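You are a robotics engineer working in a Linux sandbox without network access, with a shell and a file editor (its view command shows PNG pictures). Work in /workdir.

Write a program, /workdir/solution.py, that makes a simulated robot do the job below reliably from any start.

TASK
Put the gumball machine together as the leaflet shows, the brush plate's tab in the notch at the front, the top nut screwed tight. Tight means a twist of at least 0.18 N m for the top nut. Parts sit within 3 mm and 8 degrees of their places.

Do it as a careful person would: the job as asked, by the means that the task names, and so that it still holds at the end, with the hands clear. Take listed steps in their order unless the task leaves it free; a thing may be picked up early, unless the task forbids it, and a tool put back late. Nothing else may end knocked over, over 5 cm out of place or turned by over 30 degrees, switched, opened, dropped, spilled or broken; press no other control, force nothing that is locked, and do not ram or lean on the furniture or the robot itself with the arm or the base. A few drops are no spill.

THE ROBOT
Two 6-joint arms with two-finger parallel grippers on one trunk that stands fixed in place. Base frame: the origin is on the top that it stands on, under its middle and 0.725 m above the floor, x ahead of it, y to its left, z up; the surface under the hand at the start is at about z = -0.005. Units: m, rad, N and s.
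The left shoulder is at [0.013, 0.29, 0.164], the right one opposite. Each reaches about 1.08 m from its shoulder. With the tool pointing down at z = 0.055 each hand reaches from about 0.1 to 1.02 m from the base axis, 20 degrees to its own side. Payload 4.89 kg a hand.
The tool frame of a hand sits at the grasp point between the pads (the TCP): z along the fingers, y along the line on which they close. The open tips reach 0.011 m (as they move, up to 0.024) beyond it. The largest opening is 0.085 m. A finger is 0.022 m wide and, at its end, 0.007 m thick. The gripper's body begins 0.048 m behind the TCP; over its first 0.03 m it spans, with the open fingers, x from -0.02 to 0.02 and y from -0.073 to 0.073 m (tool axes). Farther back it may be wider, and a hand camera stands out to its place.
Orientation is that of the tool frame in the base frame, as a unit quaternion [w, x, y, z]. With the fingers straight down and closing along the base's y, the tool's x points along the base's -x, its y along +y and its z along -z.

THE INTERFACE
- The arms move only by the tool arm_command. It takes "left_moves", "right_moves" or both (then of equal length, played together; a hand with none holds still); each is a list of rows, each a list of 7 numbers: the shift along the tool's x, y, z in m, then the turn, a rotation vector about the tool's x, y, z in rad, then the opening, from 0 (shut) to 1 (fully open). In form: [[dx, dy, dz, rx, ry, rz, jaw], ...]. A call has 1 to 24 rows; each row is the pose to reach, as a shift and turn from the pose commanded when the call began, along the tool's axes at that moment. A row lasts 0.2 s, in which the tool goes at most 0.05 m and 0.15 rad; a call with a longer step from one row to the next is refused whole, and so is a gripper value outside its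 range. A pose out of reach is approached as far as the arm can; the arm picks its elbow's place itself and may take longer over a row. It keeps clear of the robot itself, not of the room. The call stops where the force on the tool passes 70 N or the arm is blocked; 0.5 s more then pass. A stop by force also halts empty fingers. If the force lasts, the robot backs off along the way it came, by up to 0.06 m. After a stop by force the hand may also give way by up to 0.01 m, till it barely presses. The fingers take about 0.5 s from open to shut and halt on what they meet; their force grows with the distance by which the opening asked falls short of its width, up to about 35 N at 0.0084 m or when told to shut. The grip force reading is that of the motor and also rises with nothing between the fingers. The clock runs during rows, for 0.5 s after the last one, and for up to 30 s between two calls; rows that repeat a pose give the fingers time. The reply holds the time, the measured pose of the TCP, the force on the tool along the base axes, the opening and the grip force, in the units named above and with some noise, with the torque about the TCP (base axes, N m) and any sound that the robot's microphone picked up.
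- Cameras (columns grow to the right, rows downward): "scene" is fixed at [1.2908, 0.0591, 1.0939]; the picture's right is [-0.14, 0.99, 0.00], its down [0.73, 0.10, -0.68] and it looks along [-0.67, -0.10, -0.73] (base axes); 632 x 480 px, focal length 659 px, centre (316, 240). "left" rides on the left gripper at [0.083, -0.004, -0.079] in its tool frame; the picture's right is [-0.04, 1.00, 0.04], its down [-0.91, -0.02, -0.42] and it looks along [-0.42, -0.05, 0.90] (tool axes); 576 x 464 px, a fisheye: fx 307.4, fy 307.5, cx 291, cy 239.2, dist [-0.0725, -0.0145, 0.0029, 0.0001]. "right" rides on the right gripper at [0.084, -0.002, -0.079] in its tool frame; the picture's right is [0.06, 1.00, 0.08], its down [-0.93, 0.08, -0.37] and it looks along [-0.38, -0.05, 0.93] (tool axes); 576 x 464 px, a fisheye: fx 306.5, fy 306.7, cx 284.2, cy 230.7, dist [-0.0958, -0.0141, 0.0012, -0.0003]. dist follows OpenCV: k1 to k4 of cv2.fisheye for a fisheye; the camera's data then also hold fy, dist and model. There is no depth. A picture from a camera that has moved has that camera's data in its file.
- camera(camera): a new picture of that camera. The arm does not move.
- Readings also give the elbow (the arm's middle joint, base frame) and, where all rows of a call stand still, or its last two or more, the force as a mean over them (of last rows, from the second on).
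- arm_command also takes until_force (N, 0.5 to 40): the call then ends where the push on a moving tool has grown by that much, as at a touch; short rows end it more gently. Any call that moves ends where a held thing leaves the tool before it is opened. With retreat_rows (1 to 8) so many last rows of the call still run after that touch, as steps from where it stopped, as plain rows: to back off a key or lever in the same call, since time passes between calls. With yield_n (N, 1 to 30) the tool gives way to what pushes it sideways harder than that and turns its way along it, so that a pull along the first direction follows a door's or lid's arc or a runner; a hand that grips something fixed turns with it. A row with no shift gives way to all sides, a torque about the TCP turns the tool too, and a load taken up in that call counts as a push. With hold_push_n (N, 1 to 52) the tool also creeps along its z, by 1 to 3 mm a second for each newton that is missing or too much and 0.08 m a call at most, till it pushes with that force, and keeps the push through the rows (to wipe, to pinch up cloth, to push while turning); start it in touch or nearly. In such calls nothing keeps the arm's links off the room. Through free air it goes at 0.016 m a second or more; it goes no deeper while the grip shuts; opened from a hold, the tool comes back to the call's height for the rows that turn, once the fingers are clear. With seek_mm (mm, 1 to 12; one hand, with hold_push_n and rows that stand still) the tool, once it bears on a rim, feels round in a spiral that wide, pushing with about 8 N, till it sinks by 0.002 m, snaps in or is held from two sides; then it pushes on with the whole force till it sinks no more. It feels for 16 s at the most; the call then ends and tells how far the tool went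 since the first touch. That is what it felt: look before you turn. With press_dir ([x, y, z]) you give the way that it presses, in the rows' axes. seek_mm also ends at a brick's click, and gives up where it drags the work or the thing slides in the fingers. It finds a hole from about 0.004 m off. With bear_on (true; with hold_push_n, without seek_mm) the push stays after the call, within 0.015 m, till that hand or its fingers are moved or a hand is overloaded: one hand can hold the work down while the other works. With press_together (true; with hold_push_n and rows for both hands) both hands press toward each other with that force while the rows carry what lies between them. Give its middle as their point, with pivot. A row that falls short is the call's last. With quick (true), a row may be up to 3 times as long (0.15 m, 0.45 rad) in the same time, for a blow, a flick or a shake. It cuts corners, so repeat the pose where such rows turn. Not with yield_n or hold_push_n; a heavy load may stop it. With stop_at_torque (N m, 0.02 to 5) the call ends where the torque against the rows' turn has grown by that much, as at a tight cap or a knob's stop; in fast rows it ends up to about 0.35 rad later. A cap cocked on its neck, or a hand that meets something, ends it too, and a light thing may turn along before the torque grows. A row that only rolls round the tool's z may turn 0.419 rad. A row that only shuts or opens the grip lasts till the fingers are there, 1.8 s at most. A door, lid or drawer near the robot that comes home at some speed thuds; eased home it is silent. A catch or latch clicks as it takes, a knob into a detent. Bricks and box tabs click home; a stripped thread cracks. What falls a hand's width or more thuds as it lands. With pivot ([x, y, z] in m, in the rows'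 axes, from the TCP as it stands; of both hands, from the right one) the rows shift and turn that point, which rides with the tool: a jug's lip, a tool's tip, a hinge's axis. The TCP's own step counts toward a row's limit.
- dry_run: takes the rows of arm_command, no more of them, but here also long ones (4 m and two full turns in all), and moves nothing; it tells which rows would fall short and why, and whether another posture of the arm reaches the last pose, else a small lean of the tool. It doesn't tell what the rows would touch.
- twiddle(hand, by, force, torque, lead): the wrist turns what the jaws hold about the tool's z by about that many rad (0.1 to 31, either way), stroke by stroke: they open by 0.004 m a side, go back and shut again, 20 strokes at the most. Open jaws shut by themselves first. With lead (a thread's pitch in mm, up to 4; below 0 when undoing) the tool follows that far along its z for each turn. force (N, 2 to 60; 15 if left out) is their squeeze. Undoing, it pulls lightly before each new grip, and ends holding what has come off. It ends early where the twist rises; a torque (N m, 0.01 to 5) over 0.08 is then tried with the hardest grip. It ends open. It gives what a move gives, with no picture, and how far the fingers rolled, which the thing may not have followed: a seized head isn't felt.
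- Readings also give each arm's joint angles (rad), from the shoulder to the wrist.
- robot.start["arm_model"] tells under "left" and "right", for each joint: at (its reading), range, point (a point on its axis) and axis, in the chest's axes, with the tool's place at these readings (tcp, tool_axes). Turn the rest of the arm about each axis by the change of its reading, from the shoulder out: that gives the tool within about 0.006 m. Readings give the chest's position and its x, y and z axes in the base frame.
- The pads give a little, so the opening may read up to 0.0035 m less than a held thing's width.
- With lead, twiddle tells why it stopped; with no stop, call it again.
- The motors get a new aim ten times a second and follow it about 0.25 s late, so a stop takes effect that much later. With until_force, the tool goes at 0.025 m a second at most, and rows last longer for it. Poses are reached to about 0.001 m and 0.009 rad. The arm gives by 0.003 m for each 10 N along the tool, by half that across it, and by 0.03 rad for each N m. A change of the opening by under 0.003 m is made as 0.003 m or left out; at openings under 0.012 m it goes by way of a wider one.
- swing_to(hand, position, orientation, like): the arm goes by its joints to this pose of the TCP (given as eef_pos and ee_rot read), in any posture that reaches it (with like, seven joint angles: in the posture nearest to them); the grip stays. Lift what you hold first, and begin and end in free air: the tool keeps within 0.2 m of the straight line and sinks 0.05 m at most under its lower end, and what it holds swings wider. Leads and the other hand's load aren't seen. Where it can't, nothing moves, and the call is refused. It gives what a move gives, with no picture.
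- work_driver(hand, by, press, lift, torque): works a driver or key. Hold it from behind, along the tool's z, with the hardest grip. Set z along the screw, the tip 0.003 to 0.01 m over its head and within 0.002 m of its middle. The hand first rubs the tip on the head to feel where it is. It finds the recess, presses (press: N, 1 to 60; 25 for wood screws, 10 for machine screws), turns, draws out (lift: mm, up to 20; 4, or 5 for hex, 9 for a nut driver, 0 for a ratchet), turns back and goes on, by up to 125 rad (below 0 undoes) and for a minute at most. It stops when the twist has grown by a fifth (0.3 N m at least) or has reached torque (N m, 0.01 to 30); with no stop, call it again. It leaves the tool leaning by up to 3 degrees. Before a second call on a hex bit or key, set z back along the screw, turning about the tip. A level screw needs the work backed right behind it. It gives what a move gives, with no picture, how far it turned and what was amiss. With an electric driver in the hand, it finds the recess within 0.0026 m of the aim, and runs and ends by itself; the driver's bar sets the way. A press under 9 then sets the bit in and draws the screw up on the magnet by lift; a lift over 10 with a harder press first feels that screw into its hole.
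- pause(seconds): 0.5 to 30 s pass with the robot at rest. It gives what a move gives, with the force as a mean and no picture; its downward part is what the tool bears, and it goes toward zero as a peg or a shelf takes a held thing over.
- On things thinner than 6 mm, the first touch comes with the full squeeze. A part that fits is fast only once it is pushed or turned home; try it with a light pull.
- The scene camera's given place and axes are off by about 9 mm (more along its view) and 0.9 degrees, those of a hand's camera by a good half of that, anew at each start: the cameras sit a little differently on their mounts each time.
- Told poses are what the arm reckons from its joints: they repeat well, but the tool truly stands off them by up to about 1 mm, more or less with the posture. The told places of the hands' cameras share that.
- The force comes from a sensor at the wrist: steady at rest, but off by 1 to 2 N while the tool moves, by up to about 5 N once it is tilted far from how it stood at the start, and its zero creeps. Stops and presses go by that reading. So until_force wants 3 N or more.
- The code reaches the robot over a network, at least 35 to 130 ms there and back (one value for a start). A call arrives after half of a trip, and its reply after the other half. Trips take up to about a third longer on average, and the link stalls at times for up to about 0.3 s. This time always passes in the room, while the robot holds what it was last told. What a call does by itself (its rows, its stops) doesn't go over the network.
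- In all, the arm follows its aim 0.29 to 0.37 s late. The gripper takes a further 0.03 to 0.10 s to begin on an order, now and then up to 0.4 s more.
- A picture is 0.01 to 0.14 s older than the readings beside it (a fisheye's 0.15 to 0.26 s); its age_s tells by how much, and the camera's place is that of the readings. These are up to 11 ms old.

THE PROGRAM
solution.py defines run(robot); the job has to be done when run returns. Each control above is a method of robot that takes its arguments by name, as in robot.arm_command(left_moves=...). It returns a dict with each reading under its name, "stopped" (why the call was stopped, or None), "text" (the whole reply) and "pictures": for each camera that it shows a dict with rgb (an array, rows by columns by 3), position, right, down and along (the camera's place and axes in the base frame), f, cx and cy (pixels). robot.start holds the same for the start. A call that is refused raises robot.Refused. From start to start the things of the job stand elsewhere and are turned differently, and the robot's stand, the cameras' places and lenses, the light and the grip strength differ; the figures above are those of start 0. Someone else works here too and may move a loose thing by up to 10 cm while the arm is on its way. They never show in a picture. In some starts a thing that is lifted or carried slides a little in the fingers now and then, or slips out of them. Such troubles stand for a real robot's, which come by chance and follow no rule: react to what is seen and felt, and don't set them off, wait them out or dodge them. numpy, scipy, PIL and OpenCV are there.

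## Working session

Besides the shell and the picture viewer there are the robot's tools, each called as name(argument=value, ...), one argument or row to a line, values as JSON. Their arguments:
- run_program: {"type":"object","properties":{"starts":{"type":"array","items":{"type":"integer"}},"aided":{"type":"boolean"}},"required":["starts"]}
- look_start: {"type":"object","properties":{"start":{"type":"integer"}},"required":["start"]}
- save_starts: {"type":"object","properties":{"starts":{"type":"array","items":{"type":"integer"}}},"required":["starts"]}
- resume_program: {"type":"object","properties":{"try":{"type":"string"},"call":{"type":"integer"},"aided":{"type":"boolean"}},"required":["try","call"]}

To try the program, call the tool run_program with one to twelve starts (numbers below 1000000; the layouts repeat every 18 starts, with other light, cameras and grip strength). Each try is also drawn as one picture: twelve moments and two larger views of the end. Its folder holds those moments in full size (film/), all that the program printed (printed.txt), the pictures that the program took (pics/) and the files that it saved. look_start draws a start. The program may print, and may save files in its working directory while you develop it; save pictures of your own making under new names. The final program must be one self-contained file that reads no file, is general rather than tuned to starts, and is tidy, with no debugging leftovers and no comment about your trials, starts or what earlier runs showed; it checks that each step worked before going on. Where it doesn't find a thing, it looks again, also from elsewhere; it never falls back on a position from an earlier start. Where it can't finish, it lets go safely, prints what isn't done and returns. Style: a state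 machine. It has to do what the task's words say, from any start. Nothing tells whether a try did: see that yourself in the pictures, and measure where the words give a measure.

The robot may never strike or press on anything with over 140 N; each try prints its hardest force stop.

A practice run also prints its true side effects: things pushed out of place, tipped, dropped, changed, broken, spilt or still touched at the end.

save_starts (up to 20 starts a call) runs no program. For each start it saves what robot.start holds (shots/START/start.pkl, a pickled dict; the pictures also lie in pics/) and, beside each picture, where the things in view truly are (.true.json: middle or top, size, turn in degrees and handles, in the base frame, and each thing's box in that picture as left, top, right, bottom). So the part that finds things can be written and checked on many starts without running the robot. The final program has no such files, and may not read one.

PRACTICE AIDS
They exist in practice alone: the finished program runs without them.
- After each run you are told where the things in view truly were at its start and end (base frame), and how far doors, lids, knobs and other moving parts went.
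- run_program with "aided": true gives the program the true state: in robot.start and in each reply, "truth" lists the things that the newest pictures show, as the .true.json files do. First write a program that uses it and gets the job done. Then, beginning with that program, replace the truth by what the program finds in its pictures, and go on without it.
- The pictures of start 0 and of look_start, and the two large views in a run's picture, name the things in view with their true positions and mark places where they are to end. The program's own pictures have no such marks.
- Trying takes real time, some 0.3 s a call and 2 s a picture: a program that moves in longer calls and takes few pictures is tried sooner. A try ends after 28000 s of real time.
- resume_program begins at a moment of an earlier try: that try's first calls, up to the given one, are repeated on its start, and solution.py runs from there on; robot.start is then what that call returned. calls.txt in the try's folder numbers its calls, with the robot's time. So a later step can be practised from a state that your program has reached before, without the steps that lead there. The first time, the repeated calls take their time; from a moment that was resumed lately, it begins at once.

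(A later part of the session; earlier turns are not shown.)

```bash
cd /workdir && cat src/i_job.py
```

```text
# ---------------------------------------------------------------------------------------------
# The job
# ---------------------------------------------------------------------------------------------

class State(Enum):
    SURVEY = auto()     # find the base, the parts and the leaflets
    CHOOSE = auto()     # choose a hand and a grip for the next part
    SIGHT = auto()      # see just where the machine stands
    APPROACH = auto()   # go over the part and look at it again
    GRASP = auto()
    STAND_UP = auto()   # turn a part upright that had fallen over
    PINCH = auto()      # lift a part that lies upside down or hangs askew
    TOPPLE = auto()     # let it sink onto the table, right side up
    SET_DOWN = auto()   # put it on the table, to take it anew
    CARRY = auto()      # bring it over the rod
    AIM = auto()        # look at the part in the hand, and line it up with the rod
    LOWER = auto()      # feel the way down to its seat
    RELEASE = auto()
    PRESS = auto()      # push the gasket home
    SCREW = auto()      # start the nut on its thread
    TIGHTEN = auto()
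    INSPECT = auto()    # see that the part sits in its place
    NEXT = auto()       # go on to the next part
    RETRY = auto()      # lift the part off the machine, to aim anew
    RECOVER = auto()    # get the hand free after a step that failed
    SEEK = auto()       # find a part that was lost
    FINISH = auto()
    DONE = auto()


TOUCH = 4               # N; a touch that the force sensor tells from its noise
MOST_SETBACKS = 10      # for each part
MOST_ATTEMPTS = 20      # to take a part
THREAD_PITCH = 1.0      # mm
TORQUES = (0.28, 0.28, 0.28, 0.28, 0.25, 0.22, 0.22, 0.2, 0.19, 0.19)   # N m; weak fingers slip at the higher ones


def twist_reached(stopped, asked):
    """The torque that a twiddle came to, by why it stopped."""
    told = re.search(r"at about ([0-9.]+) N m", stopped)
    return float(told[1]) if told else asked * ("torque asked" in stopped)


class Job:
    """Each state is the method of that name; it returns the next state, or raises Trouble."""

    def __init__(self, robot):
        self.bench = Bench(robot)
        self.state, self.attempts, self.setbacks = State.SURVEY, 0, 0
        self.grip, self.failed = None, []   # the grip in use; those that came to nothing on this part
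        self.spot = None                    # where the part is to be set down; None: it goes on the machine
        self.way_back = None                # the spot and the yaw at which it was taken off the table
        self.topple_at = None               # the stance in which a pinched part touches the table
        self.lost_at = None
        self.felt_seat = False              # whether the hand has felt the part reach its seat
        self.fit_error = np.eye(4)          # of a free fit to the part in the hand

    def run(self):
        while self.state is not State.DONE:
            self.state = self.act()

    def act(self):
        try:
            return getattr(self, self.state.name.lower())()
        except (Trouble, ArithmeticError, LookupError, ValueError, cv2.error) as trouble:
            print(f"{self.state.name}: {trouble}")
            self.setbacks += 3 if self.state is State.SEEK else 1
            if self.setbacks > MOST_SETBACKS + 2 or self.grip is None:
                return State.FINISH
            self.failed.append(self.grip)
            return State.RETRY if self.state in (State.LOWER, State.SCREW) and self.setbacks % 2 else State.RECOVER

    @property
    def step(self):
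        return STEPS[len(self.bench.built)]

    @property
    def part(self):
        return self.step.part

    @property
    def hand(self):
        return self.grip.hand

    @property
    def base(self):
        return self.bench.things[BASE]

    def look(self):
        return self.bench.look(self.hand, close=True)

    def metres(self, size):
        return size * self.bench.scale * MM

    def height(self):
        """Where the held part's foot is on the machine."""
        return (self.hand.carried().position[2] - self.base.position[2]) / self.metres(1)

    def over_part(self, height):
        grip, middle = self.grip, self.bench.things[self.part].middle
        foot = middle + self.metres(grip.step.part.middle_height) * tool_axes(grip.pick_yaw, grip.tip)[:, 2]
        return grip.stance(foot + height * grip.way_out, grip.pick_yaw, self.bench.scale, grip.tip)

    def holding_at(self, height):
        """The tool's pose that holds the part upright over its goal, with its foot at this height."""
        goal, held = self.base.pose if self.spot is None else self.spot, self.hand.load.pose
        tool = frame(axes=tool_axes(self.grip.place_yaw, self.grip.lean))
        tool = turned(tool, tilt_of(tool @ held) * unit(np.cross((tool @ held)[:3, 2], UP)), np.zeros(3))
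        if self.part.period:
            likenesses = 360 / self.part.period
            tool = turned(tool, wrap(likenesses * (yaw_of(goal) - yaw_of(tool @ held))) / likenesses * UP, np.zeros(3))
        return shifted(tool, goal[:3, 3] + self.metres(height) * UP - (tool @ held)[:3, 3])

    def rise(self, **options):
        """Go straight up: off the table, or off the machine till all is over its rod; whether it was stopped."""
        hand = self.hand
        lowest = hand.carried().position if hand.load else apply(hand.pose(), (-PAD_HALF_WIDTH, 0, PAD_TIP))
        at_machine = length((lowest - self.base.position)[:2]) < 0.08
        way = self.bench.table + (self.metres(OVER_ROD) if at_machine else LOW if hand.load else 0.15) - lowest[2]
        return way > 0.002 and hand.move(shifted(hand.pose(), way * UP), rest=1, **options)

    def go_over_rod(self):
        above = self.grip.stance(self.base.point(OVER_ROD + 15), self.grip.place_yaw, self.bench.scale)
        self.bench.make_way(self.hand, [above])
        self.bench.travel(self.hand, above)

    # The part in the hand

    def free_fit(self, thing, view, pinch):
        """The held part, fitted with all the freedom that it has between the pads."""
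        ahead, across, along = self.hand.pose()[:3, :3].T
        turns = [0.05 * across, 0.02 * np.cross(across, UP), 0.1 * bool(self.part.period) * UP]
        for reach in (0.005, 0):
            thing = thing.fitted([view], may_move([0.005 * ahead, 0.0001 * across, 0.005 * along], turns), reach, pinch)
        return thing

    def grip_point(self):
        """The point at which the pads hold the part."""
        aside = self.grip.side * self.metres(self.step.aside) * self.hand.pose()[:3, 1]
        return self.hand.carried().point(self.step.low + 5) + aside

    def best_turned(self, thing, view):
        spins = np.arange(-21, 22, 3) * DEG if self.part.period else [0]
        guesses = [replace(thing, pose=thing.pose @ upright((0, 0, 0), spin)) for spin in spins]
        return guesses[np.argmax([guess.evidence(view) for guess in guesses] - 0.3 * np.abs(spins))]

    def check_hold(self):
        """See whether the part has slid in the fingers; the view that was taken for it."""
        hand, view, pinch = self.hand, self.look(), self.grip_point()
        was, across = hand.carried(), hand.pose()[:3, 1]
        guesses = [replace(was, pose=shifted(turned(was.pose, sag * DEG * across, pinch), -slide * UP))
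                   for slide in (0, 0.005, 0.011) for sag in (0, -8, 8)]
        slid = max((self.free_fit(self.best_turned(guess, view), view, pinch) for guess in guesses),
                   key=lambda thing: thing.agreement - 0.5 * tilt_of(inverse(was.pose) @ thing.pose))
        # One view tells the depth poorly, and the tilt of a flat part too: these change only on clear evidence.
        turns = [0.01 * bool(self.part.period) * UP]
        if self.part in (SLEEVE, GLOBE):
            turns = [0.01 * across, 0.01 * np.cross(across, UP)]
        freedom = may_move([0.0003 * across, 0.001 * np.cross(across, UP)], turns)
        thing, rolled = (guess.fitted([view], freedom, 0.001, pinch) for guess in (was, self.best_turned(was, view)))
        if rolled.evidence(view) > thing.evidence(view) + 0.06:
            thing = rolled
        least = 0.2 if self.part is GLOBE else 0.35
        if slid.agreement > max(least + 0.1, thing.agreement + 0.2):
            thing = replace(slid, pose=slid.pose @ self.fit_error).fitted([view], freedom, 0.001, pinch)
        elif thing.agreement < least:
            raise Trouble(f"the {self.part.name} does not show in the fingers")
        hand.load = replace(thing, pose=inverse(hand.pose()) @ thing.pose)
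        return view

    # From the table to the machine

    def survey(self):
        self.bench.survey()
        return State.CHOOSE

    def choose(self):
        self.attempts += 1
        if self.attempts > MOST_ATTEMPTS:
            return State.FINISH
        if self.bench.things[self.part].part in PINCHES:
            return State.PINCH
        plan = plan_righting if self.bench.things[self.part].part.tip else plan_carry
        self.grip, self.spot = plan(self.bench, self.step, self.failed)
        self.bench.handled.add(self.part)
        self.felt_seat = False
        return State.SIGHT if self.spot is None else State.APPROACH

    def approach(self):
        bench, hand, part = self.bench, self.hand, self.part
        goal = self.base.point(OVER_ROD) if self.spot is None else self.spot[:3, 3]
        bench.make_way(hand, [self.over_part(HOVER), self.over_part(0),
                              self.grip.stance(goal, self.grip.place_yaw, bench.scale)])
        hand.opening = MAX_OPENING
        if bench.on_machine(bench.things[part].position):
            bench.travel(hand, self.over_part((self.base.point(OVER_ROD) - bench.things[part].position)[2]))
            return State.GRASP
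        for height in (HOVER, 0.035):
            bench.travel(hand, self.over_part(height), [part])
            view, was = self.look(), bench.things[part]
            thing = was.fitted([view], on_the_level(was.part), 0.007)
            vague = was.part in (LYING_GLOBE, LYING_NUT)        # one view can't better what two have told of these
            if thing.agreement < (0.3 if vague else 0.45) or length(thing.middle - was.middle) > 0.008:
                print(f"the {part.name} is not where it was")
                bench.track_down(part, [view], np.append(was.middle[:2], bench.table))
                return State.CHOOSE
            if vague:
                break
            bench.things[part] = thing
            if bench.space(hand, [part]).clearance(self.over_part(0.035)) < 0.003:
                break
        return State.GRASP

    def take(self, stance, skew):
        """Bring the fingers round the part and shut them; held askew, it may be wider by skew."""
        hand, part, width = self.hand, self.part, self.metres(self.grip.step.width)
        hand.grip(width + skew + self.grip.step.spare * MM)
        goal = hand.arm.pose(stance)
        hand.move(shifted(goal, 0.025 * self.grip.way_out))
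        if hand.feel(goal[:3, 3] - hand.pose()[:3, 3], TOUCH):
            if length((hand.pose() - goal)[:3, 3]) > 0.003:
                raise Trouble(f"the fingers met something on their way to the {part.name}")
            hand.move(shifted(hand.pose(), 0.002 * self.grip.way_out))
        if not -0.0035 < hand.grip(0) - width < skew + 0.003 or hand.shut():
            raise Trouble(f"the fingers did not close on the {part.name}")
        thing = self.bench.things.pop(part)
        hand.load = replace(thing, pose=inverse(hand.pose()) @ thing.pose)

    def grasp(self):
        bench, hand, part, thing = self.bench, self.hand, self.part, self.bench.things[self.part]
        self.take(self.over_part(0), 0.006 * bool(self.grip.step.part.tip))
        if thing.part.tip:
            return State.STAND_UP
        view = self.look()
        thing = thing.fitted([view], on_the_level(part), 0.005)
        hand.load = replace(thing, pose=inverse(hand.pose()) @ thing.pose)
        self.fit_error = inverse(self.free_fit(thing, view, self.grip_point()).pose) @ thing.pose
        if not bench.on_machine(thing.position):
            self.way_back = thing.pose, self.grip.pick_yaw
        hand.move(shifted(hand.pose(), 0.015 * UP), 0.04)
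        self.rise()
        taken = hand.carried()
        self.check_hold()
        if length(hand.carried().middle - taken.middle) > 0.005:
            raise Trouble(f"the {part.name} has slid in the fingers")
        return State.CARRY if self.spot is None else State.SET_DOWN

    def stand_up(self):
        hand, grip = self.hand, self.grip
        turn, middle = -grip.tip * hand.pose()[:3, 1], hand.carried().middle
        grip.tip, self.way_back = 0.0, (self.spot, grip.place_yaw)
        foot = middle - self.metres(grip.step.part.middle_height) * UP
        hand.load = Thing(grip.step.part, inverse(turned(hand.pose(), turn, middle)) @ frame(foot), self.bench.scale)
        hand.move(shifted(hand.pose(), (self.bench.table + LOW - foot[2]) * UP), 0.05)
        poses = [turned(hand.pose(), share * turn, hand.carried().middle) for share in np.linspace(0, 1, 24)]
        if turn.any() and self.bench.space(hand).clearance([*map(hand.arm.stance_of, poses)]).min() > 0.003:
            hand.play(poses)
        return State.SET_DOWN

    def let_go(self):
        self.hand.load = None
        self.hand.move(shifted(self.hand.pose(), 0.0005 * UP))
        self.hand.grip(self.metres(self.grip.step.width) + 0.75 * self.grip.step.spare * MM)

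    def pinch(self):
        self.grip, picks, self.topple_at = plan_pinch(self.bench, self.bench.things[self.part], self.failed)
        self.bench.make_way(self.hand, [picks[-1], picks[0], self.topple_at])
        self.hand.grip(0.02)
        self.bench.travel(self.hand, picks[-1], [self.part])
        self.take(picks[0], 0.001)
        self.rise()
        return State.TOPPLE

    def topple(self):
        hand = self.hand
        self.bench.travel(hand, raised(self.topple_at, 0.05))
        hand.feel(-0.08 * UP, TOUCH)
        self.lost_at = np.append(hand.carried().middle[:2], self.bench.table)
        self.let_go()
        if self.grip.step.slant:
            hand.feel(-BACK_OFF * unit(hand.pose()[:3, 2] + 0.2 * UP), 8)
        self.rise()
        hand.grip(MAX_OPENING)
        return State.SEEK

    def set_down(self):
        self.bench.carry(self.hand, self.holding_at(LOW / self.metres(1)), 0)
        with contextlib.suppress(Trouble):
            self.check_hold()
        self.hand.move(self.holding_at(30), rest=1)
        if not self.hand.feel(-self.metres(55) * UP, TOUCH):
            raise Trouble(f"the {self.part.name} met no table")
        thing = self.hand.carried()
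        self.lost_at = np.append(thing.position[:2], self.bench.table)
        self.bench.things[self.part] = replace(thing, pose=upright(self.lost_at, yaw_of(thing.pose)))
        self.let_go()
        self.rise()
        return State.SEEK if self.setbacks else State.CHOOSE

    def carry(self):
        self.bench.carry(self.hand, self.holding_at(OVER_ROD), self.metres(BASE.radius + self.part.radius + 30))
        return State.AIM

    # Onto the machine

    def seated(self, step):
        """A step's part as it is to sit on the machine."""
        looks = replace(GASKET, column=(COLLAR_RADIUS, COLLAR_TOP - step.seat)) if step.part is GASKET else step.part
        return Thing(looks, shifted(self.base.pose, self.metres(step.seat) * UP), self.bench.scale)

    def past_load(self, view):
        return view.without(self.hand.carried().solids()) if self.hand.load else view

    def look_past(self, view, guide):
        """Two views of the guide past the held part, with the hand turned as it is for this view."""
        bench, hand, above = self.bench, self.hand, self.hand.pose()
        shifts = np.concatenate([reach * heading(all_round(18)) for reach in (0.03, 0.06, 0.09, 0.12)])
        stances = np.array([hand.arm.stance_of(shifted(above, shift)) for shift in shifts])
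        room = bench.space(hand).clearance(np.linspace(hand.stance(), stances, 6))
        view = self.past_load(view)
        sight = [replace(guide, pose=shifted(guide.pose, -shift)).outline(view)[3] for shift in shifts]
        sight = np.where(room.min(0) > min(0.004, room[0, 0] - 0.001), sight, 0)
        worth = np.outer(sight, sight) * np.clip(length(shifts - shifts[:, None]), 0.01, 0.15)
        views = []
        for chosen in np.unravel_index(np.argmax(worth), worth.shape) if worth.any() else ():
            hand.follow([hand.stance(), stances[chosen]])
            views.append(self.past_load(self.look()))
        return views

    def guide(self):
        """What shows best where the machine stands."""
        return self.seated(STEPS[PARTS.index(LID)]) if LID in self.bench.built else self.base

    def follow_machine(self, views):
        """Take the machine's place from these views; whether they allow that it is there."""
        guide = self.guide()
        seen = guide.fitted(views, on_the_level(guide.part, 0.001), 0.006)
        if seen.agreement < 0.4:
            return not seen.seen
        self.base.pose = seen.pose @ inverse(guide.pose) @ self.base.pose
        self.base.pose[2, 3] = self.bench.table
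        return True

    def sight(self):
        """The hand is turned as it will be with the part, so that its camera errs alike on part and machine."""
        if not self.hand.load:
            self.go_over_rod()
        if not self.follow_machine(self.look_past(self.look(), self.guide())):
            raise Trouble("the machine is not where it was")
        return State.AIM if self.hand.load else State.APPROACH

    def aim(self):
        guide = self.guide()
        guide = guide.fitted([self.past_load(self.check_hold())], on_the_level(guide.part), 0)
        if guide.seen and guide.agreement < 0.4:
            raise Trouble("the machine is not where it was")
        self.rise()
        self.hand.move(self.holding_at(OVER_ROD), rest=1)
        self.check_hold()
        return State.LOWER

    def taps(self):
        """Poses just above the place where the part has met something, from which it may go past that."""
        pose, axis = shifted(self.hand.pose(), 0.002 * UP), self.hand.carried().position
        return ([turned(pose, turn * DEG * UP, axis) for turn in ((0, 2, -2, 4, -4) if self.part is PLATE else [0])]
                + [shifted(pose, 0.0008 * ring * out) for ring in (1, 2, 3) for out in heading(all_round(5 * ring))])

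    def lower(self):
        hand, step = self.hand, self.step
        while self.height() > step.entry + 9:
            if hand.move(self.holding_at(max(self.height() - 100, step.entry + 6)), 0.025, until_force=6):
                raise Trouble(f"the {self.part.name} met something above its guide")
        self.check_hold()
        line = self.holding_at(step.entry + 4)
        hand.move(line, rest=1)
        deepest, last_touch, taps = np.inf, np.inf, []
        for _ in range(90):
            stroke = self.metres(np.clip(self.height() - step.stop + 6, 6, 45))
            touched = hand.feel((line - hand.pose())[:3, 3] * (1, 1, 0) - stroke * UP, step.push)
            height = self.height()
            if height < step.seat - 4.5:
                raise Trouble(f"the {self.part.name} met nothing at its seat")
            if not touched:
                continue
            went_on = height < deepest - 2
            if height < step.stop + (5 if self.part is NUT and went_on and taps else 2.3):
                self.felt_seat = height < last_touch - 2.5
                return State.SCREW if self.part is NUT else State.RELEASE
            if went_on:
                deepest, taps = height, self.taps()
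            if len(taps) <= 25 and height < step.stop + step.slack:
                return State.RELEASE
            if not taps:
                break
            line, last_touch = taps.pop(0), height
            hand.move(line, rest=1)
        raise Trouble(f"the {self.part.name} does not go down to its seat")

    def release(self):
        self.let_go()
        self.rise()
        return State.PRESS if self.part is GASKET else State.INSPECT

    def press(self):
        """Walk the gasket down the collar with the shut fingers, on two opposite sides by turns, till it is flat."""
        hand, stances = plan_press(self.bench)
        self.grip.hand, poses, tops = hand, [hand.arm.pose(stance) for stance in stances], [OVER_COLLAR, 98]
        hand.grip(0)
        self.bench.make_way(hand, [raised(stances[0], 0.16), *stances[::5]])
        self.bench.travel(hand, raised(stances[0], 0.16))
        hand.move(poses[0], rest=1)
        for force in np.minimum(np.arange(14, 50, 3), 32).tolist():
            hand.feel(self.metres(tops[-1] - force / 1.7 - OVER_COLLAR) * UP, force)
            tops.append(OVER_COLLAR + (hand.pose()[2, 3] - poses[0][2, 3]) / self.metres(1))
            hand.move(poses[0])
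            self.felt_seat = max(tops[-6:]) + np.ptp(tops[-6:]) / 2 < self.step.seat + 13
            if self.felt_seat:
                break
            hand.play(poses + poses[-1:])
            poses.reverse()
        self.rise()
        return State.INSPECT

    def screw(self):
        hand, axis, stroke = self.hand, self.hand.carried().position, 2.5
        for angle in (max(stroke - 2.9 - hand.stance()[TURN], 0.3), -stroke):
            hand.play([turned(hand.pose(), share * angle * UP, axis) for share in np.linspace(0.05, 1, 20)],
                      hold_push_n=4)
        before = self.height()
        hand.feel(0.006 * UP, 7)
        if self.height() > before + 1.5:
            raise Trouble("the top nut did not catch its thread")
        self.let_go()
        return State.TIGHTEN

    def tighten(self):
        hand, rolled, tight = self.hand, 0.0, 0
        if length((hand.pose()[:3, 3] - self.base.position)[:2]) > 0.005 or abs(hand.stance()[LEAN]) > 0.1:
            self.go_over_rod()
        for torque in TORQUES:
            foot = max(self.step.stop - THREAD_PITCH * rolled / (2 * np.pi), self.step.seat)
            yaw = azimuth(hand.pose()[:3, 1]) - np.pi / 2
            hand.move(frame(self.base.point(foot + 7) + PAD_TIP * UP, tool_axes(yaw, 0)))
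            reply = self.bench.link.call("twiddle", hand=hand.side, by=15, torque=torque, lead=THREAD_PITCH)
            hand.opening = float(hand.read("width"))
            rolled += reply["fingers rolled"]
            tight = tight + 1 if twist_reached(reply["stopped"] or "", torque) >= min(torque, 0.22) else 0
            if tight == 2:
                hand.move(shifted(hand.pose(), 0.04 * UP))
                return State.INSPECT
        raise Trouble("the top nut does not come tight")

    def find_on_machine(self, views):
        """The part as it lies on its seat, or has stuck above that."""
        seated, step = self.seated(self.step), self.step
        heights = np.arange(0, {GASKET: 25, GLOBE: 18}.get(self.part, 12), 3.5)
        yaws = {WHEEL: range(0, 120, 6), PLATE: range(-20, 21, 5)}.get(self.part, [0])
        guesses = [replace(seated, pose=seated.pose @ upright(self.metres(height) * UP, yaw * DEG))
                   for height in heights for yaw in yaws]
        turns = 0.05 * np.diag([self.part not in (GLOBE, NUT)] * 2 + [bool(self.part.period)])
        freedom = may_move(0.005 * np.eye(3), turns)
        fits = [thing.fitted(views, freedom, 0.01 if step.aside else 0.003).fitted(views, freedom, 0)
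                for thing in (seated, likeliest(guesses, views, 0.002))]
        return max(fits, key=lambda thing: thing.agreement)

    def sits(self, thing):
        """Whether a part was seen to be in its place, with no side of it standing proud."""
        seated, likenesses = self.seated(self.step), 360 / (self.part.period or 1)
        offset, error = thing.middle - seated.middle, inverse(seated.pose) @ thing.pose
        proud = offset[2] + self.metres(self.part.radius) * tilt_of(error)
        return (thing.agreement > 0.35 and length(offset[:2]) < 0.006 and proud < (0.009 if self.felt_seat else 0.0055)
                and abs(wrap(likenesses * yaw_of(error))) < likenesses * 7 * DEG)

    def inspect(self):
        self.hand.grip(MAX_OPENING)
        views = [self.look()]
        views += self.look_past(views[0], self.seated(self.step))
        self.follow_machine([view.without(self.seated(self.step).solids()) for view in views])
        if not self.sits(self.find_on_machine(views)):
            raise Trouble(f"the {self.part.name} does not show in its place")
        return State.NEXT

    def next(self):
        self.bench.things.pop(self.part, None)
        self.bench.built.append(self.part)
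        self.attempts, self.setbacks, self.failed = 0, 0, []
        return State.CHOOSE if len(self.bench.built) < len(STEPS) else State.FINISH

    # When a step has failed

    def put_down(self):
        """Lower the load onto whatever is under it."""
        with contextlib.suppress(Trouble):
            self.hand.feel((self.bench.table - 0.005 - self.hand.carried().position[2]) * UP, TOUCH)

    def retry(self):
        if not self.hand.load or self.hand.shut() or self.rise(until_force=10):
            return State.RECOVER
        return State.SIGHT

    def recover(self):
        hand = self.hand
        if hand.load and hand.load.part in PINCHES:
            self.put_down()
        if hand.load and not hand.shut() and not self.rise(until_force=10):
            self.spot, yaw = self.way_back
            self.grip = replace(self.grip, place_yaw=yaw)
            return State.SET_DOWN
        last_seen = hand.carried() if hand.load else self.bench.things.get(self.part, self.base)
        self.lost_at = np.append(last_seen.middle[:2], self.bench.table)
        if hand.opening < MAX_OPENING:
            self.let_go()
            with contextlib.suppress(Trouble):
                hand.move(shifted(hand.pose(), 0.03 * self.grip.way_out))
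                self.rise()
            hand.grip(MAX_OPENING)
        return State.SEEK

    def seek(self):
        if self.setbacks > MOST_SETBACKS:
            return State.FINISH
        bench, part = self.bench, self.part
        views = bench.check_base(self.step.seat + part.middle_height)
        if not bench.find(part, views) and length(self.lost_at - self.base.position) < 0.2:
            thing = self.find_on_machine(views)
            if thing.agreement > 0.45:
                offset = apply(inverse(self.base.sized), thing.position) / MM
                if part in (GASKET, NUT) and length(offset[:2]) < 4 and offset[2] < self.step.stop + 1.5:
                    bench.things.pop(part, None)
                    return State.PRESS if part is GASKET else State.TIGHTEN
                bench.things[part] = thing
                return State.NEXT if self.sits(thing) else State.CHOOSE
            if part is GASKET and (thing := hanging_gasket(views, self.base.position, bench.scale)).agreement > 0.3:
                bench.things[part] = thing
                return State.CHOOSE
        bench.track_down(part, views, self.lost_at)
        return State.CHOOSE

    def finish(self):
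        for hand in self.bench.hands:
            with contextlib.suppress(Trouble):
                if hand.load:
                    self.put_down()
                    self.let_go()
                    self.rise()
                self.bench.draw_in(hand)
        missing = [part.name for part in PARTS if part not in self.bench.built]
        print("not fitted: " + ", ".join(missing) if missing else "the gumball machine is put together")
        return State.DONE


def run(robot):
    Job(robot).run()
```

```bash
cd /workdir && cat src/h_grips.py
```

```text
# ---------------------------------------------------------------------------------------------
# How each part is held, and where it goes (mm at scale 1)
# ---------------------------------------------------------------------------------------------

@dataclass
class Step:
    part: Part
    holds: tuple        # each a lean of the hand (degrees) and how far the pads' lower corner passes the axis
    width: float        # of what the pads close on
    aside: float        # of the grip from the part's axis: rings are taken by their wall
    low: float          # height of the pads' lower corner on the part
    entry: float = 0    # height on the machine at which the part's foot meets its guide
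    stop: float = 0     # height down to which the hand can bring it
    seat: float = 0     # height at which it ends
    push: float = 4     # N, with which it is slid down its guide
    slack: float = 0    # so far above its stop it is safe in its guide, and may be let go
    depth: float = 0    # how far the pads may pass its axis (of a ring, its wall) when it lies on its side
    spare: float = 16   # by so much the fingers open wider than width
    slant: float = 0    # degrees by which its upper face is turned over before it is let go


FROM_ABOVE = (0, -11)
TABLE_HOLDS = ((15, -8), FROM_ABOVE, (27, -5), (36, -2), (48, 0))
RIGHTING_LEANS = (45, -45, 52, -38, 58, -32)
BACK_OFF = 0.06         # m, by which the fingers draw out from under a part that leans on them
ROD_TOP, OVER_ROD, COLLAR_RADIUS, COLLAR_TOP, OVER_COLLAR = 227, 252, 45.1, 93.5, 107
STEPS = [
    Step(WHEEL, ((56, 6), (50, 0)), 14, 0, 12.3, ROD_TOP, 70.3, 70.3, push=7, slack=12),
    Step(PLATE, ((56, 5), (50, 0)), 24, 0, 5.5, ROD_TOP, 82, 82, slack=5),
    Step(SLEEVE, ((31, -3), (45, 6)), 14.3, 0, 54, ROD_TOP, 98, 98, push=7, slack=14, depth=6.5),
    Step(GASKET, ((56, 2), (42, 0), (34, -2)), 8.2, 50.3, 2, COLLAR_TOP, 91, 70.5),
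    Step(GLOBE, ((42, -1), FROM_ABOVE), 4, 48.3, 102.5, COLLAR_TOP, 77.7, 77.7, slack=11, depth=15.5),
    Step(LID, ((50, 4), (35, -1), FROM_ABOVE), 23.8, 0, 20, ROD_TOP, 186, 186, push=7, slack=5),
    Step(NUT, (FROM_ABOVE,), 24, 0, 4, ROD_TOP, 222, 216.7, depth=10.5)]

# Parts that lie upside down or hang askew are pinched by a wall; low counts from their upper face.
PINCHES = {
    UPTURNED_WHEEL: Step(WHEEL, ((-47, 0),), 5.6, 38.5, -5, spare=7, slant=113),
    UPTURNED_PLATE: Step(PLATE, ((-47, 0),), 6.3, -10.3, -7, spare=8, slant=113),
    UPTURNED_LID: Step(LID, ((-47, 0),), 3.4, 43.2, -6, spare=10, slant=115),
    HANGING_GASKET: Step(GASKET, (FROM_ABOVE, (25, -5), (-25, -5), (45, 0), (-45, 0)), 8.2, 50.3, -6)}


@dataclass
class Grip:
    """A way to carry a step's part.

    side tells on which side of a ring's axis the hand is; tip is how far the part leans where it is picked up.
    """
    hand: Hand
    step: Step
    hold: tuple
    side: int
    pick_yaw: float = 0.0
    place_yaw: float = 0.0
    tip: float = 0.0
    room: float = 0.0

    @property
    def lean(self):
        return self.hold[0] * DEG

    @property
    def way_out(self):
        return unit(0.7 * UP - tool_axes(self.pick_yaw, self.tip)[:, 2]) if self.step.aside else UP

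    def stance(self, foot, yaw, scale, tip=0.0):
        """The stances that hold the part with its foot there; foot, yaw and tip broadcast."""
        sense, step = -1 if self.lean < 0 else 1, self.step
        corner = (-sense * PAD_HALF_WIDTH, -self.side * step.aside * scale * MM, pad_tip(step.width * scale * MM))
        place = foot + tool_axes(yaw, tip) @ (sense * self.hold[1] * MM, 0, -step.low * scale * MM)
        return self.hand.arm.stance(place - tool_axes(yaw, self.lean + tip) @ corner, yaw, self.lean + tip)

    def clearance(self, bench, close_to, stances):
        space = bench.space(self.hand, close_to, other=False)
        space.in_tool = self.hand.shape(self.step.width * MM + 0.014)
        return space.clearance(stances).min(0)


def room_at(bench, grip, foot, yaws):
    """For each yaw, the least clearance of a grip at a place of the part's foot and over it; and those stances."""
    close_to, above = [grip.step.part], foot + HOVER * UP
    if bench.on_machine(foot):
        close_to, above = close_to + [BASE], bench.things[BASE].point(OVER_ROD + 15)
    stances = grip.stance(np.array([foot, above])[:, None], yaws, bench.scale)
    return grip.clearance(bench, close_to, stances), stances


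def awkwardness(part, yaws):
    """What speaks against a grip from these sides of a part.

    A part on its side is best taken across its axis. Between its hub's twelve flats the brush plate rolls in
    the fingers, and in line with the hand its straight edges are hidden.
    """
    if part.tip % 180:
        skew = np.abs(np.sin(yaws))
        return np.where(skew * part.height < 41, 2 * skew, np.inf)
    return (part is PLATE) * (np.abs(np.sin(6 * yaws)) + 0.9 * (np.abs(np.cos(yaws) + 0.1) > 0.85))


def best_grip(bench, step, source, spot=None, failed=()):
    """The best grip with which one hand takes the part from a pose to its seat, or to a spot on the table."""
    target = shifted(bench.things[BASE].pose, step.stop * bench.scale * MM * UP) if spot is None else spot
    holds = step.holds if spot is None or bench.on_machine(source[:3, 3]) else TABLE_HOLDS
    yaws, turns = yaw_of(source) + all_round(48), all_round(48)
    if step.part.period:
        turns = yaw_of(target) - yaw_of(source) + np.arange(0, 360, step.part.period) * DEG
    best, best_worth = None, -np.inf
    for hand, hold, side in itertools.product(bench.hands, holds, (1, -1) if step.aside else (0,)):
        grip = Grip(hand, step, hold, side)
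        pick_room, picks = room_at(bench, grip, source[:3, 3], yaws)
        place_room, places = room_at(bench, grip, target[:3, 3], yaws + turns[0])
        ends = (np.arange(48)[:, None] + np.rint((turns - turns[0]) / (yaws[1] - yaws[0])).astype(int)) % 48
        room = np.minimum(pick_room[:, None], place_room[ends])
        pick_turn, place_turn = picks[0, :, TURN, None], places[0, ends, TURN]
        worth = (np.minimum(room, 0.035) + 4 * np.minimum(room, 0.01) + 0.1 * np.minimum(place_room[ends], 0.06)
                 - (0.012 if spot is None else 0.001) * holds.index(hold)
                 - 0.001 * (3 * np.abs(pick_turn - place_turn) + 0.5 * pick_turn ** 2 + place_turn ** 2)
                 - 0.025 * awkwardness(step.part, all_round(48)[:, None])
                 - 0.03 * np.maximum(1 - hand.arm.joints(places[1])[0][ends, 2], 0) - 1.0 * (room < 0.001)
                 - 0.015 * sum(np.exp(-4 * wrap(yaws[:, None] - old.pick_yaw) ** 2)
                               + np.exp(-4 * wrap(yaws[:, None] + turns - old.place_yaw) ** 2)
                               for old in failed if old.hand is hand))
        pick, turn = np.unravel_index(np.argmax(worth), worth.shape)
        if room[pick, turn] >= 0.001 and worth[pick, turn] > best_worth:
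            best = replace(grip, pick_yaw=yaws[pick], place_yaw=yaws[pick] + turns[turn], room=room[pick, turn])
            best_worth = worth[pick, turn]
    return best


def plan_carry(bench, step, failed):
    """A grip unlike those that failed, and the spot where the part is first set down for a better grip (or None)."""
    source = bench.things[step.part].pose
    direct = None if bench.on_machine(source[:3, 3]) else best_grip(bench, step, source, failed=failed)
    plans = [(direct.room + 0.003 - 0.003 * len(failed), direct, None)] if direct else []
    if not direct or plans[0][0] < 0.01:
        in_place = best_grip(bench, step, source, source)
        turns = {0: [0], 120: [0, 40, -40], 360: [0, 70, -70, 140, -140]}[step.part.period] if in_place else []
        for place, turn in itertools.product(itertools.islice(bench.free_spots(step.part), 24), turns):
            spot = upright(place, yaw_of(source) + turn * DEG)
            second = best_grip(bench, step, spot)
            better = second and second.room > (0.01 if direct else 0.001)
            first = better and best_grip(bench, step, source, spot, failed)
            if first:
                plans.append((min(first.room, second.room - 0.006), first, spot))
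                if plans[-1][0] > min(0.01, in_place.room - 0.002):
                    break
    if not plans:
        raise Trouble(f"no hand can take the {step.part.name} to the machine")
    return max(plans, key=lambda plan: plan[0])[1:]


def righting_grip(bench, step, thing, spots, failed=()):
    """The best grip on a part that has fallen over, with the spot on which it can stand that part up; or None.

    Either neck of the globe may come up. A nut that stands on its head is turned onto any side first.
    """
    half, plans = step.part.middle_height * bench.scale * MM, []
    tops = {LYING_GLOBE: np.outer((1, -1), thing.pose[:3, 2]),
            UPTURNED_NUT: heading(all_round(12))}.get(thing.part, [thing.pose[:3, 2]])
    for hand, lean, side in itertools.product(bench.hands, RIGHTING_LEANS, (1, -1) if step.aside else (0,)):
        grip = Grip(hand, step, (lean, step.depth - 2 * PAD_HALF_WIDTH / MM * np.cos(lean * DEG)), side)
        places = grip.stance(spots[:, None], all_round(24), bench.scale)
        place_room = grip.clearance(bench, [step.part], [places, raised(places, HOVER)])
        for top in tops:
            yaw, tip = azimuth(-np.sign(lean) * top), -np.sign(lean) * np.arccos(top[2])
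            grip = replace(grip, pick_yaw=yaw, tip=tip)
            ways = np.array([0 * UP, LOW * UP, HOVER * grip.way_out])
            picks = grip.stance(thing.middle - half * top + ways, yaw, bench.scale, tip)
            room = np.minimum(grip.clearance(bench, [step.part], picks), place_room)
            worth = (np.minimum(room, 0.025) + 4 * np.minimum(room, 0.005) + 0.2 * np.minimum(place_room, 0.04)
                     - 0.0005 * np.arange(len(spots))[:, None] - 0.001 * RIGHTING_LEANS.index(lean)
                     - 0.001 * (abs(picks[0, TURN]) + 4 * np.abs(places[..., TURN] - picks[0, TURN])) - 1.0 * (room < 0)
                     - sum(0.015 + 0.004 * ((old.hold, old.side) == (grip.hold, side))
                           for old in failed if old.hand is hand and old.tip))
            spot, turn = np.unravel_index(np.argmax(worth), worth.shape)
            if room[spot, turn] > 0 and -48 < lean + tip / DEG < 60:
                plans.append((worth[spot, turn], replace(grip, place_yaw=all_round(24)[turn], room=room[spot, turn]),
                              upright(spots[spot])))
    return max(plans, key=lambda plan: plan[0])[1:] if plans else None


def plan_righting(bench, step, failed):
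    """A grip that stands a fallen part up, or first takes it as it lies to where there is room; and the spot."""
    thing = bench.things[step.part]
    source = upright((*thing.middle[:2], bench.table), azimuth(thing.pose[:3, 2]))
    spots = np.array([*itertools.islice(bench.free_spots(step.part), 24), source[:3, 3]])
    plans = [righting_grip(bench, step, thing, spots, failed)]
    lift = replace(step, part=thing.part, low=1.5)
    if not step.aside and not (plans[0] and plans[0][0].room > 0.005) and best_grip(bench, lift, source, source):
        for place, turn in itertools.product(spots, (0, 60, -60, 120, -120, 180)):
            yaw = yaw_of(source) + turn * DEG
            second = righting_grip(bench, step, resting(thing.part, place, yaw, bench.scale), place[None])
            first = second and second[0].room > 0.008 and best_grip(bench, lift, source, upright(place, yaw), failed)
            if first:
                plans.append((first, upright(place, yaw)))
                break
    if not any(plans):
        raise Trouble(f"no hand can stand the {step.part.name} up")
    return max(filter(None, plans), key=lambda plan: plan[0].room)


def plan_pinch(bench, thing, failed):
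    """A grip on the wall of a part that lies upside down or askew; the stances in which it takes and leaves it."""
    step, plans, mm = PINCHES[thing.part], [], bench.scale * MM
    normal = thing.pose[:3, 2] * np.sign(thing.pose[2, 2])
    face, slant = thing.middle + step.part.middle_height * mm * normal, step.slant * DEG
    spots = np.array([*itertools.islice(bench.free_spots(step.part), 24)]).reshape(-1, 1, 3)
    spots += max(step.part.radius * np.sin(slant), 8) * mm * UP
    for hand, hold, side in itertools.product(bench.hands, step.holds, (1, -1)):
        grip = Grip(hand, step, hold, side)
        places, exits = (grip.stance(spots + back * heading(all_round(24)), all_round(24), bench.scale, slant)
                         for back in (0, BACK_OFF * np.sin(slant)))
        place_room = grip.clearance(bench, [step.part], [places, raised(places, HOVER), exits, raised(exits, 0.15)])
        for out in heading(all_round(360 // (step.part.period or 15))) @ thing.pose[:3, :3].T:
            yaw = azimuth(side * out) - np.pi / 2
            grip = replace(grip, pick_yaw=yaw, tip=np.arctan2(normal @ heading(yaw), normal[2]))
            foot = face + step.aside * mm * (out - heading(azimuth(out)))
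            picks = grip.stance(foot + np.outer((0, 0.02, HOVER), grip.way_out), yaw, bench.scale, grip.tip)
            room = np.minimum(grip.clearance(bench, [step.part], picks) + 0.008, place_room)
            worth = (np.minimum(room, 0.02) + 0.2 * np.minimum(place_room, 0.04) - 1.0 * (room < 0)
                     - 0.0005 * np.arange(len(spots))[:, None] - 0.08 * out[2] ** 2
                     - 0.003 * np.abs(places[..., TURN] - picks[0, TURN])
                     - 0.01 * sum(np.exp(-4 * wrap(yaw - old.pick_yaw) ** 2) for old in failed if old.hand is hand))
            if np.any(room > 0) and -52 < picks[0, LEAN] / DEG < 60:
                plans.append((worth.max(), grip, picks, places.reshape(-1, 5)[np.argmax(worth)]))
    if not plans:
        raise Trouble(f"no hand can pinch the {step.part.name}")
    return max(plans, key=lambda plan: plan[0])[1:]


def plan_press(bench):
    """A hand, and the stances that take its shut fingers half way round the collar, just above it."""
    base, lean, way = bench.things[BASE], -14 * DEG, np.linspace(-1, 1, 24)
    sides, plans = all_round(24)[:, None] + way * np.pi / 2, []
    for hand, skew in itertools.product(bench.hands, np.array([0, 20, 40]) * DEG):
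        yaws, gaps = sides - skew * way, 0.0025 + 0.007 * np.abs(np.sin(skew * way))[:, None]
        tips = base.point(OVER_COLLAR) - (COLLAR_RADIUS * bench.scale * MM + gaps) * heading(sides)
        arcs = hand.arm.stance(tips - tool_axes(yaws, lean) @ (-PAD_HALF_WIDTH, 0, PAD_TIP), yaws, lean)
        space = bench.space(hand, [BASE], other=False)
        space.in_tool = hand.shape(0)
        room = space.clearance([raised(arcs, rise) for rise in (-0.033, 0.16)]).min((0, 2))
        plans += [(min(room[at], 0.025) - 0.01 * skew - 0.004 * length((arc[0] - hand.stance()) * STANCE_METRES),
                   hand, arc) for at in np.flatnonzero(room > 0) for arc in (arcs[at], arcs[at, ::-1])]
    if not plans:
        raise Trouble("no room to press the gasket")
    return max(plans, key=lambda plan: plan[0])[1:]
```

```bash
cd /workdir && ls runs/070_start526 runs/070_start526/film; tail -40 runs/070_start526/log.txt | cut -c1-260; cat dev/p_flip2.py
```

```text
runs/070_start526:
calls.txt
film
film.png
log.txt
overview.pkl
pic000.pkl
pic001.pkl
pic002.pkl
pic003.pkl
pic004.pkl
pic005.pkl
pic006.pkl
pic007.pkl
pic008.pkl
pic009.pkl
pic010.pkl
pic011.pkl
pic012.pkl
pic013.pkl
pic014.pkl
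pic015.pkl
pic016.pkl
pic017.pkl
pic018.pkl
pic019.pkl
pic020.pkl
pics
printed.txt
replies.txt
solution.py
state0.pkl
state32.pkl
state37.pkl
state43.pkl
state54.pkl
state58.pkl
state64.pkl
state75.pkl

runs/070_start526/film:
00_0s.png
01_15s.png
02_29s.png
03_44s.png
04_74s.png
05_87s.png
06_112s.png
07_122s.png
08_143s.png
09_164s.png
10_179s.png
11_202s.png
[call 0 t 0 real 0] 0 SURVEY
[call 32 t 91 real 108] 1 CHOOSE
    grip left (50, 0) 0 yaws 72 161 room 9 
[call 32 t 91 real 108] 1 PINCH
PINCH: stopped in row 4 (right hand): the arm was blocked (forearm on something outside); the commanded pose is now the measured one
[call 37 t 109 real 124] 1 RECOVER
TIPPED
    TRUE [('brush plate', [0.785, -0.167, 0.003], [-0.006, 0.012], -48.0)]
[call 43 t 115 real 131] 1 SEEK
    fit base pic 14 agree 0.83 seen 2.00 shift [-0.2  0.2  0. ] yaw 0.3 true-est [ 0.  0. -1.] tall -0 yaw 0
    find brush plate pic 14 ('0.76', 0.0, array([ 0.7969, -0.1569,  0.0032]), array([0., 0., 1.]), 'true-est [ 1.  1. -0.] tall +0 yaw 0')
    find brush plate pic 14 ('0.76', 0.0, array([ 0.7969, -0.1569,  0.0032]), array([0., 0., 1.]), 'true-est [ 1.  1. -0.] tall +0 yaw 0')
    find brush plate pic 16 ('0.86', 0.0, array([ 0.7973, -0.1561,  0.0032]), array([0., 0., 1.]), 'true-est [ 1.  1. -0.] tall +0 yaw -1')
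[call 54 t 150 real 172] 1 CHOOSE
    grip left (50, 0) 0 yaws 73 162 room 9 
[call 54 t 150 real 173] 1 PINCH
PINCH: stopped in row 4 (right hand): the arm was blocked; the commanded pose is now the measured one
[call 58 t 161 real 186] 1 RECOVER
TIPPED
    TRUE [('brush plate', [0.785, -0.167, 0.003], [-0.006, 0.012], -48.0)]
[call 64 t 167 real 192] 1 SEEK
    fit base pic 18 agree 0.82 seen 2.00 shift [0.1 0.1 0. ] yaw 0.0 true-est [ 0.  0. -1.] tall -0 yaw 0
    find brush plate pic 18 ('0.76', 0.0, array([ 0.7968, -0.1565,  0.0032]), array([0., 0., 1.]), 'true-est [ 1.  1. -0.] tall +0 yaw -1')
    find brush plate pic 18 ('0.76', 0.0, array([ 0.7968, -0.1565,  0.0032]), array([0., 0., 1.]), 'true-est [ 1.  1. -0.] tall +0 yaw -1')
    find brush plate pic 20 ('0.88', 0.0, array([ 0.7973, -0.1562,  0.0032]), array([0., 0., 1.]), 'true-est [ 0.  1. -0.] tall +0 yaw -1')
[call 75 t 202 real 231] 1 CHOOSE
    grip left (50, 0) 0 yaws 73 162 room 9 
def until(j,*S):
    while j.state.name not in S+('DONE','FINISH'): j.state=j.act()
    return j.state.name in S
def probe(j):
    j.state=j.act();b=j.bench
    b.built=[WHEEL];j.state=State.CHOOSE;j.state=j.act()
    for k in range(2):
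        j.setbacks=j.attempts=0;j.failed=[]
        PINCHES[PLATE]=replace(PINCHES[UPTURNED_PLATE],aside=-8.85,low=-6);STEPS.append(PINCHES[PLATE]);j.state=State.PINCH
        if not until(j,'SEEK'): return
        del PINCHES[PLATE]
        print('TIPPED');tru(j,'brush');j.setbacks=4;j.failed=[]
        if not until(j,'APPROACH','SIGHT'): return
```

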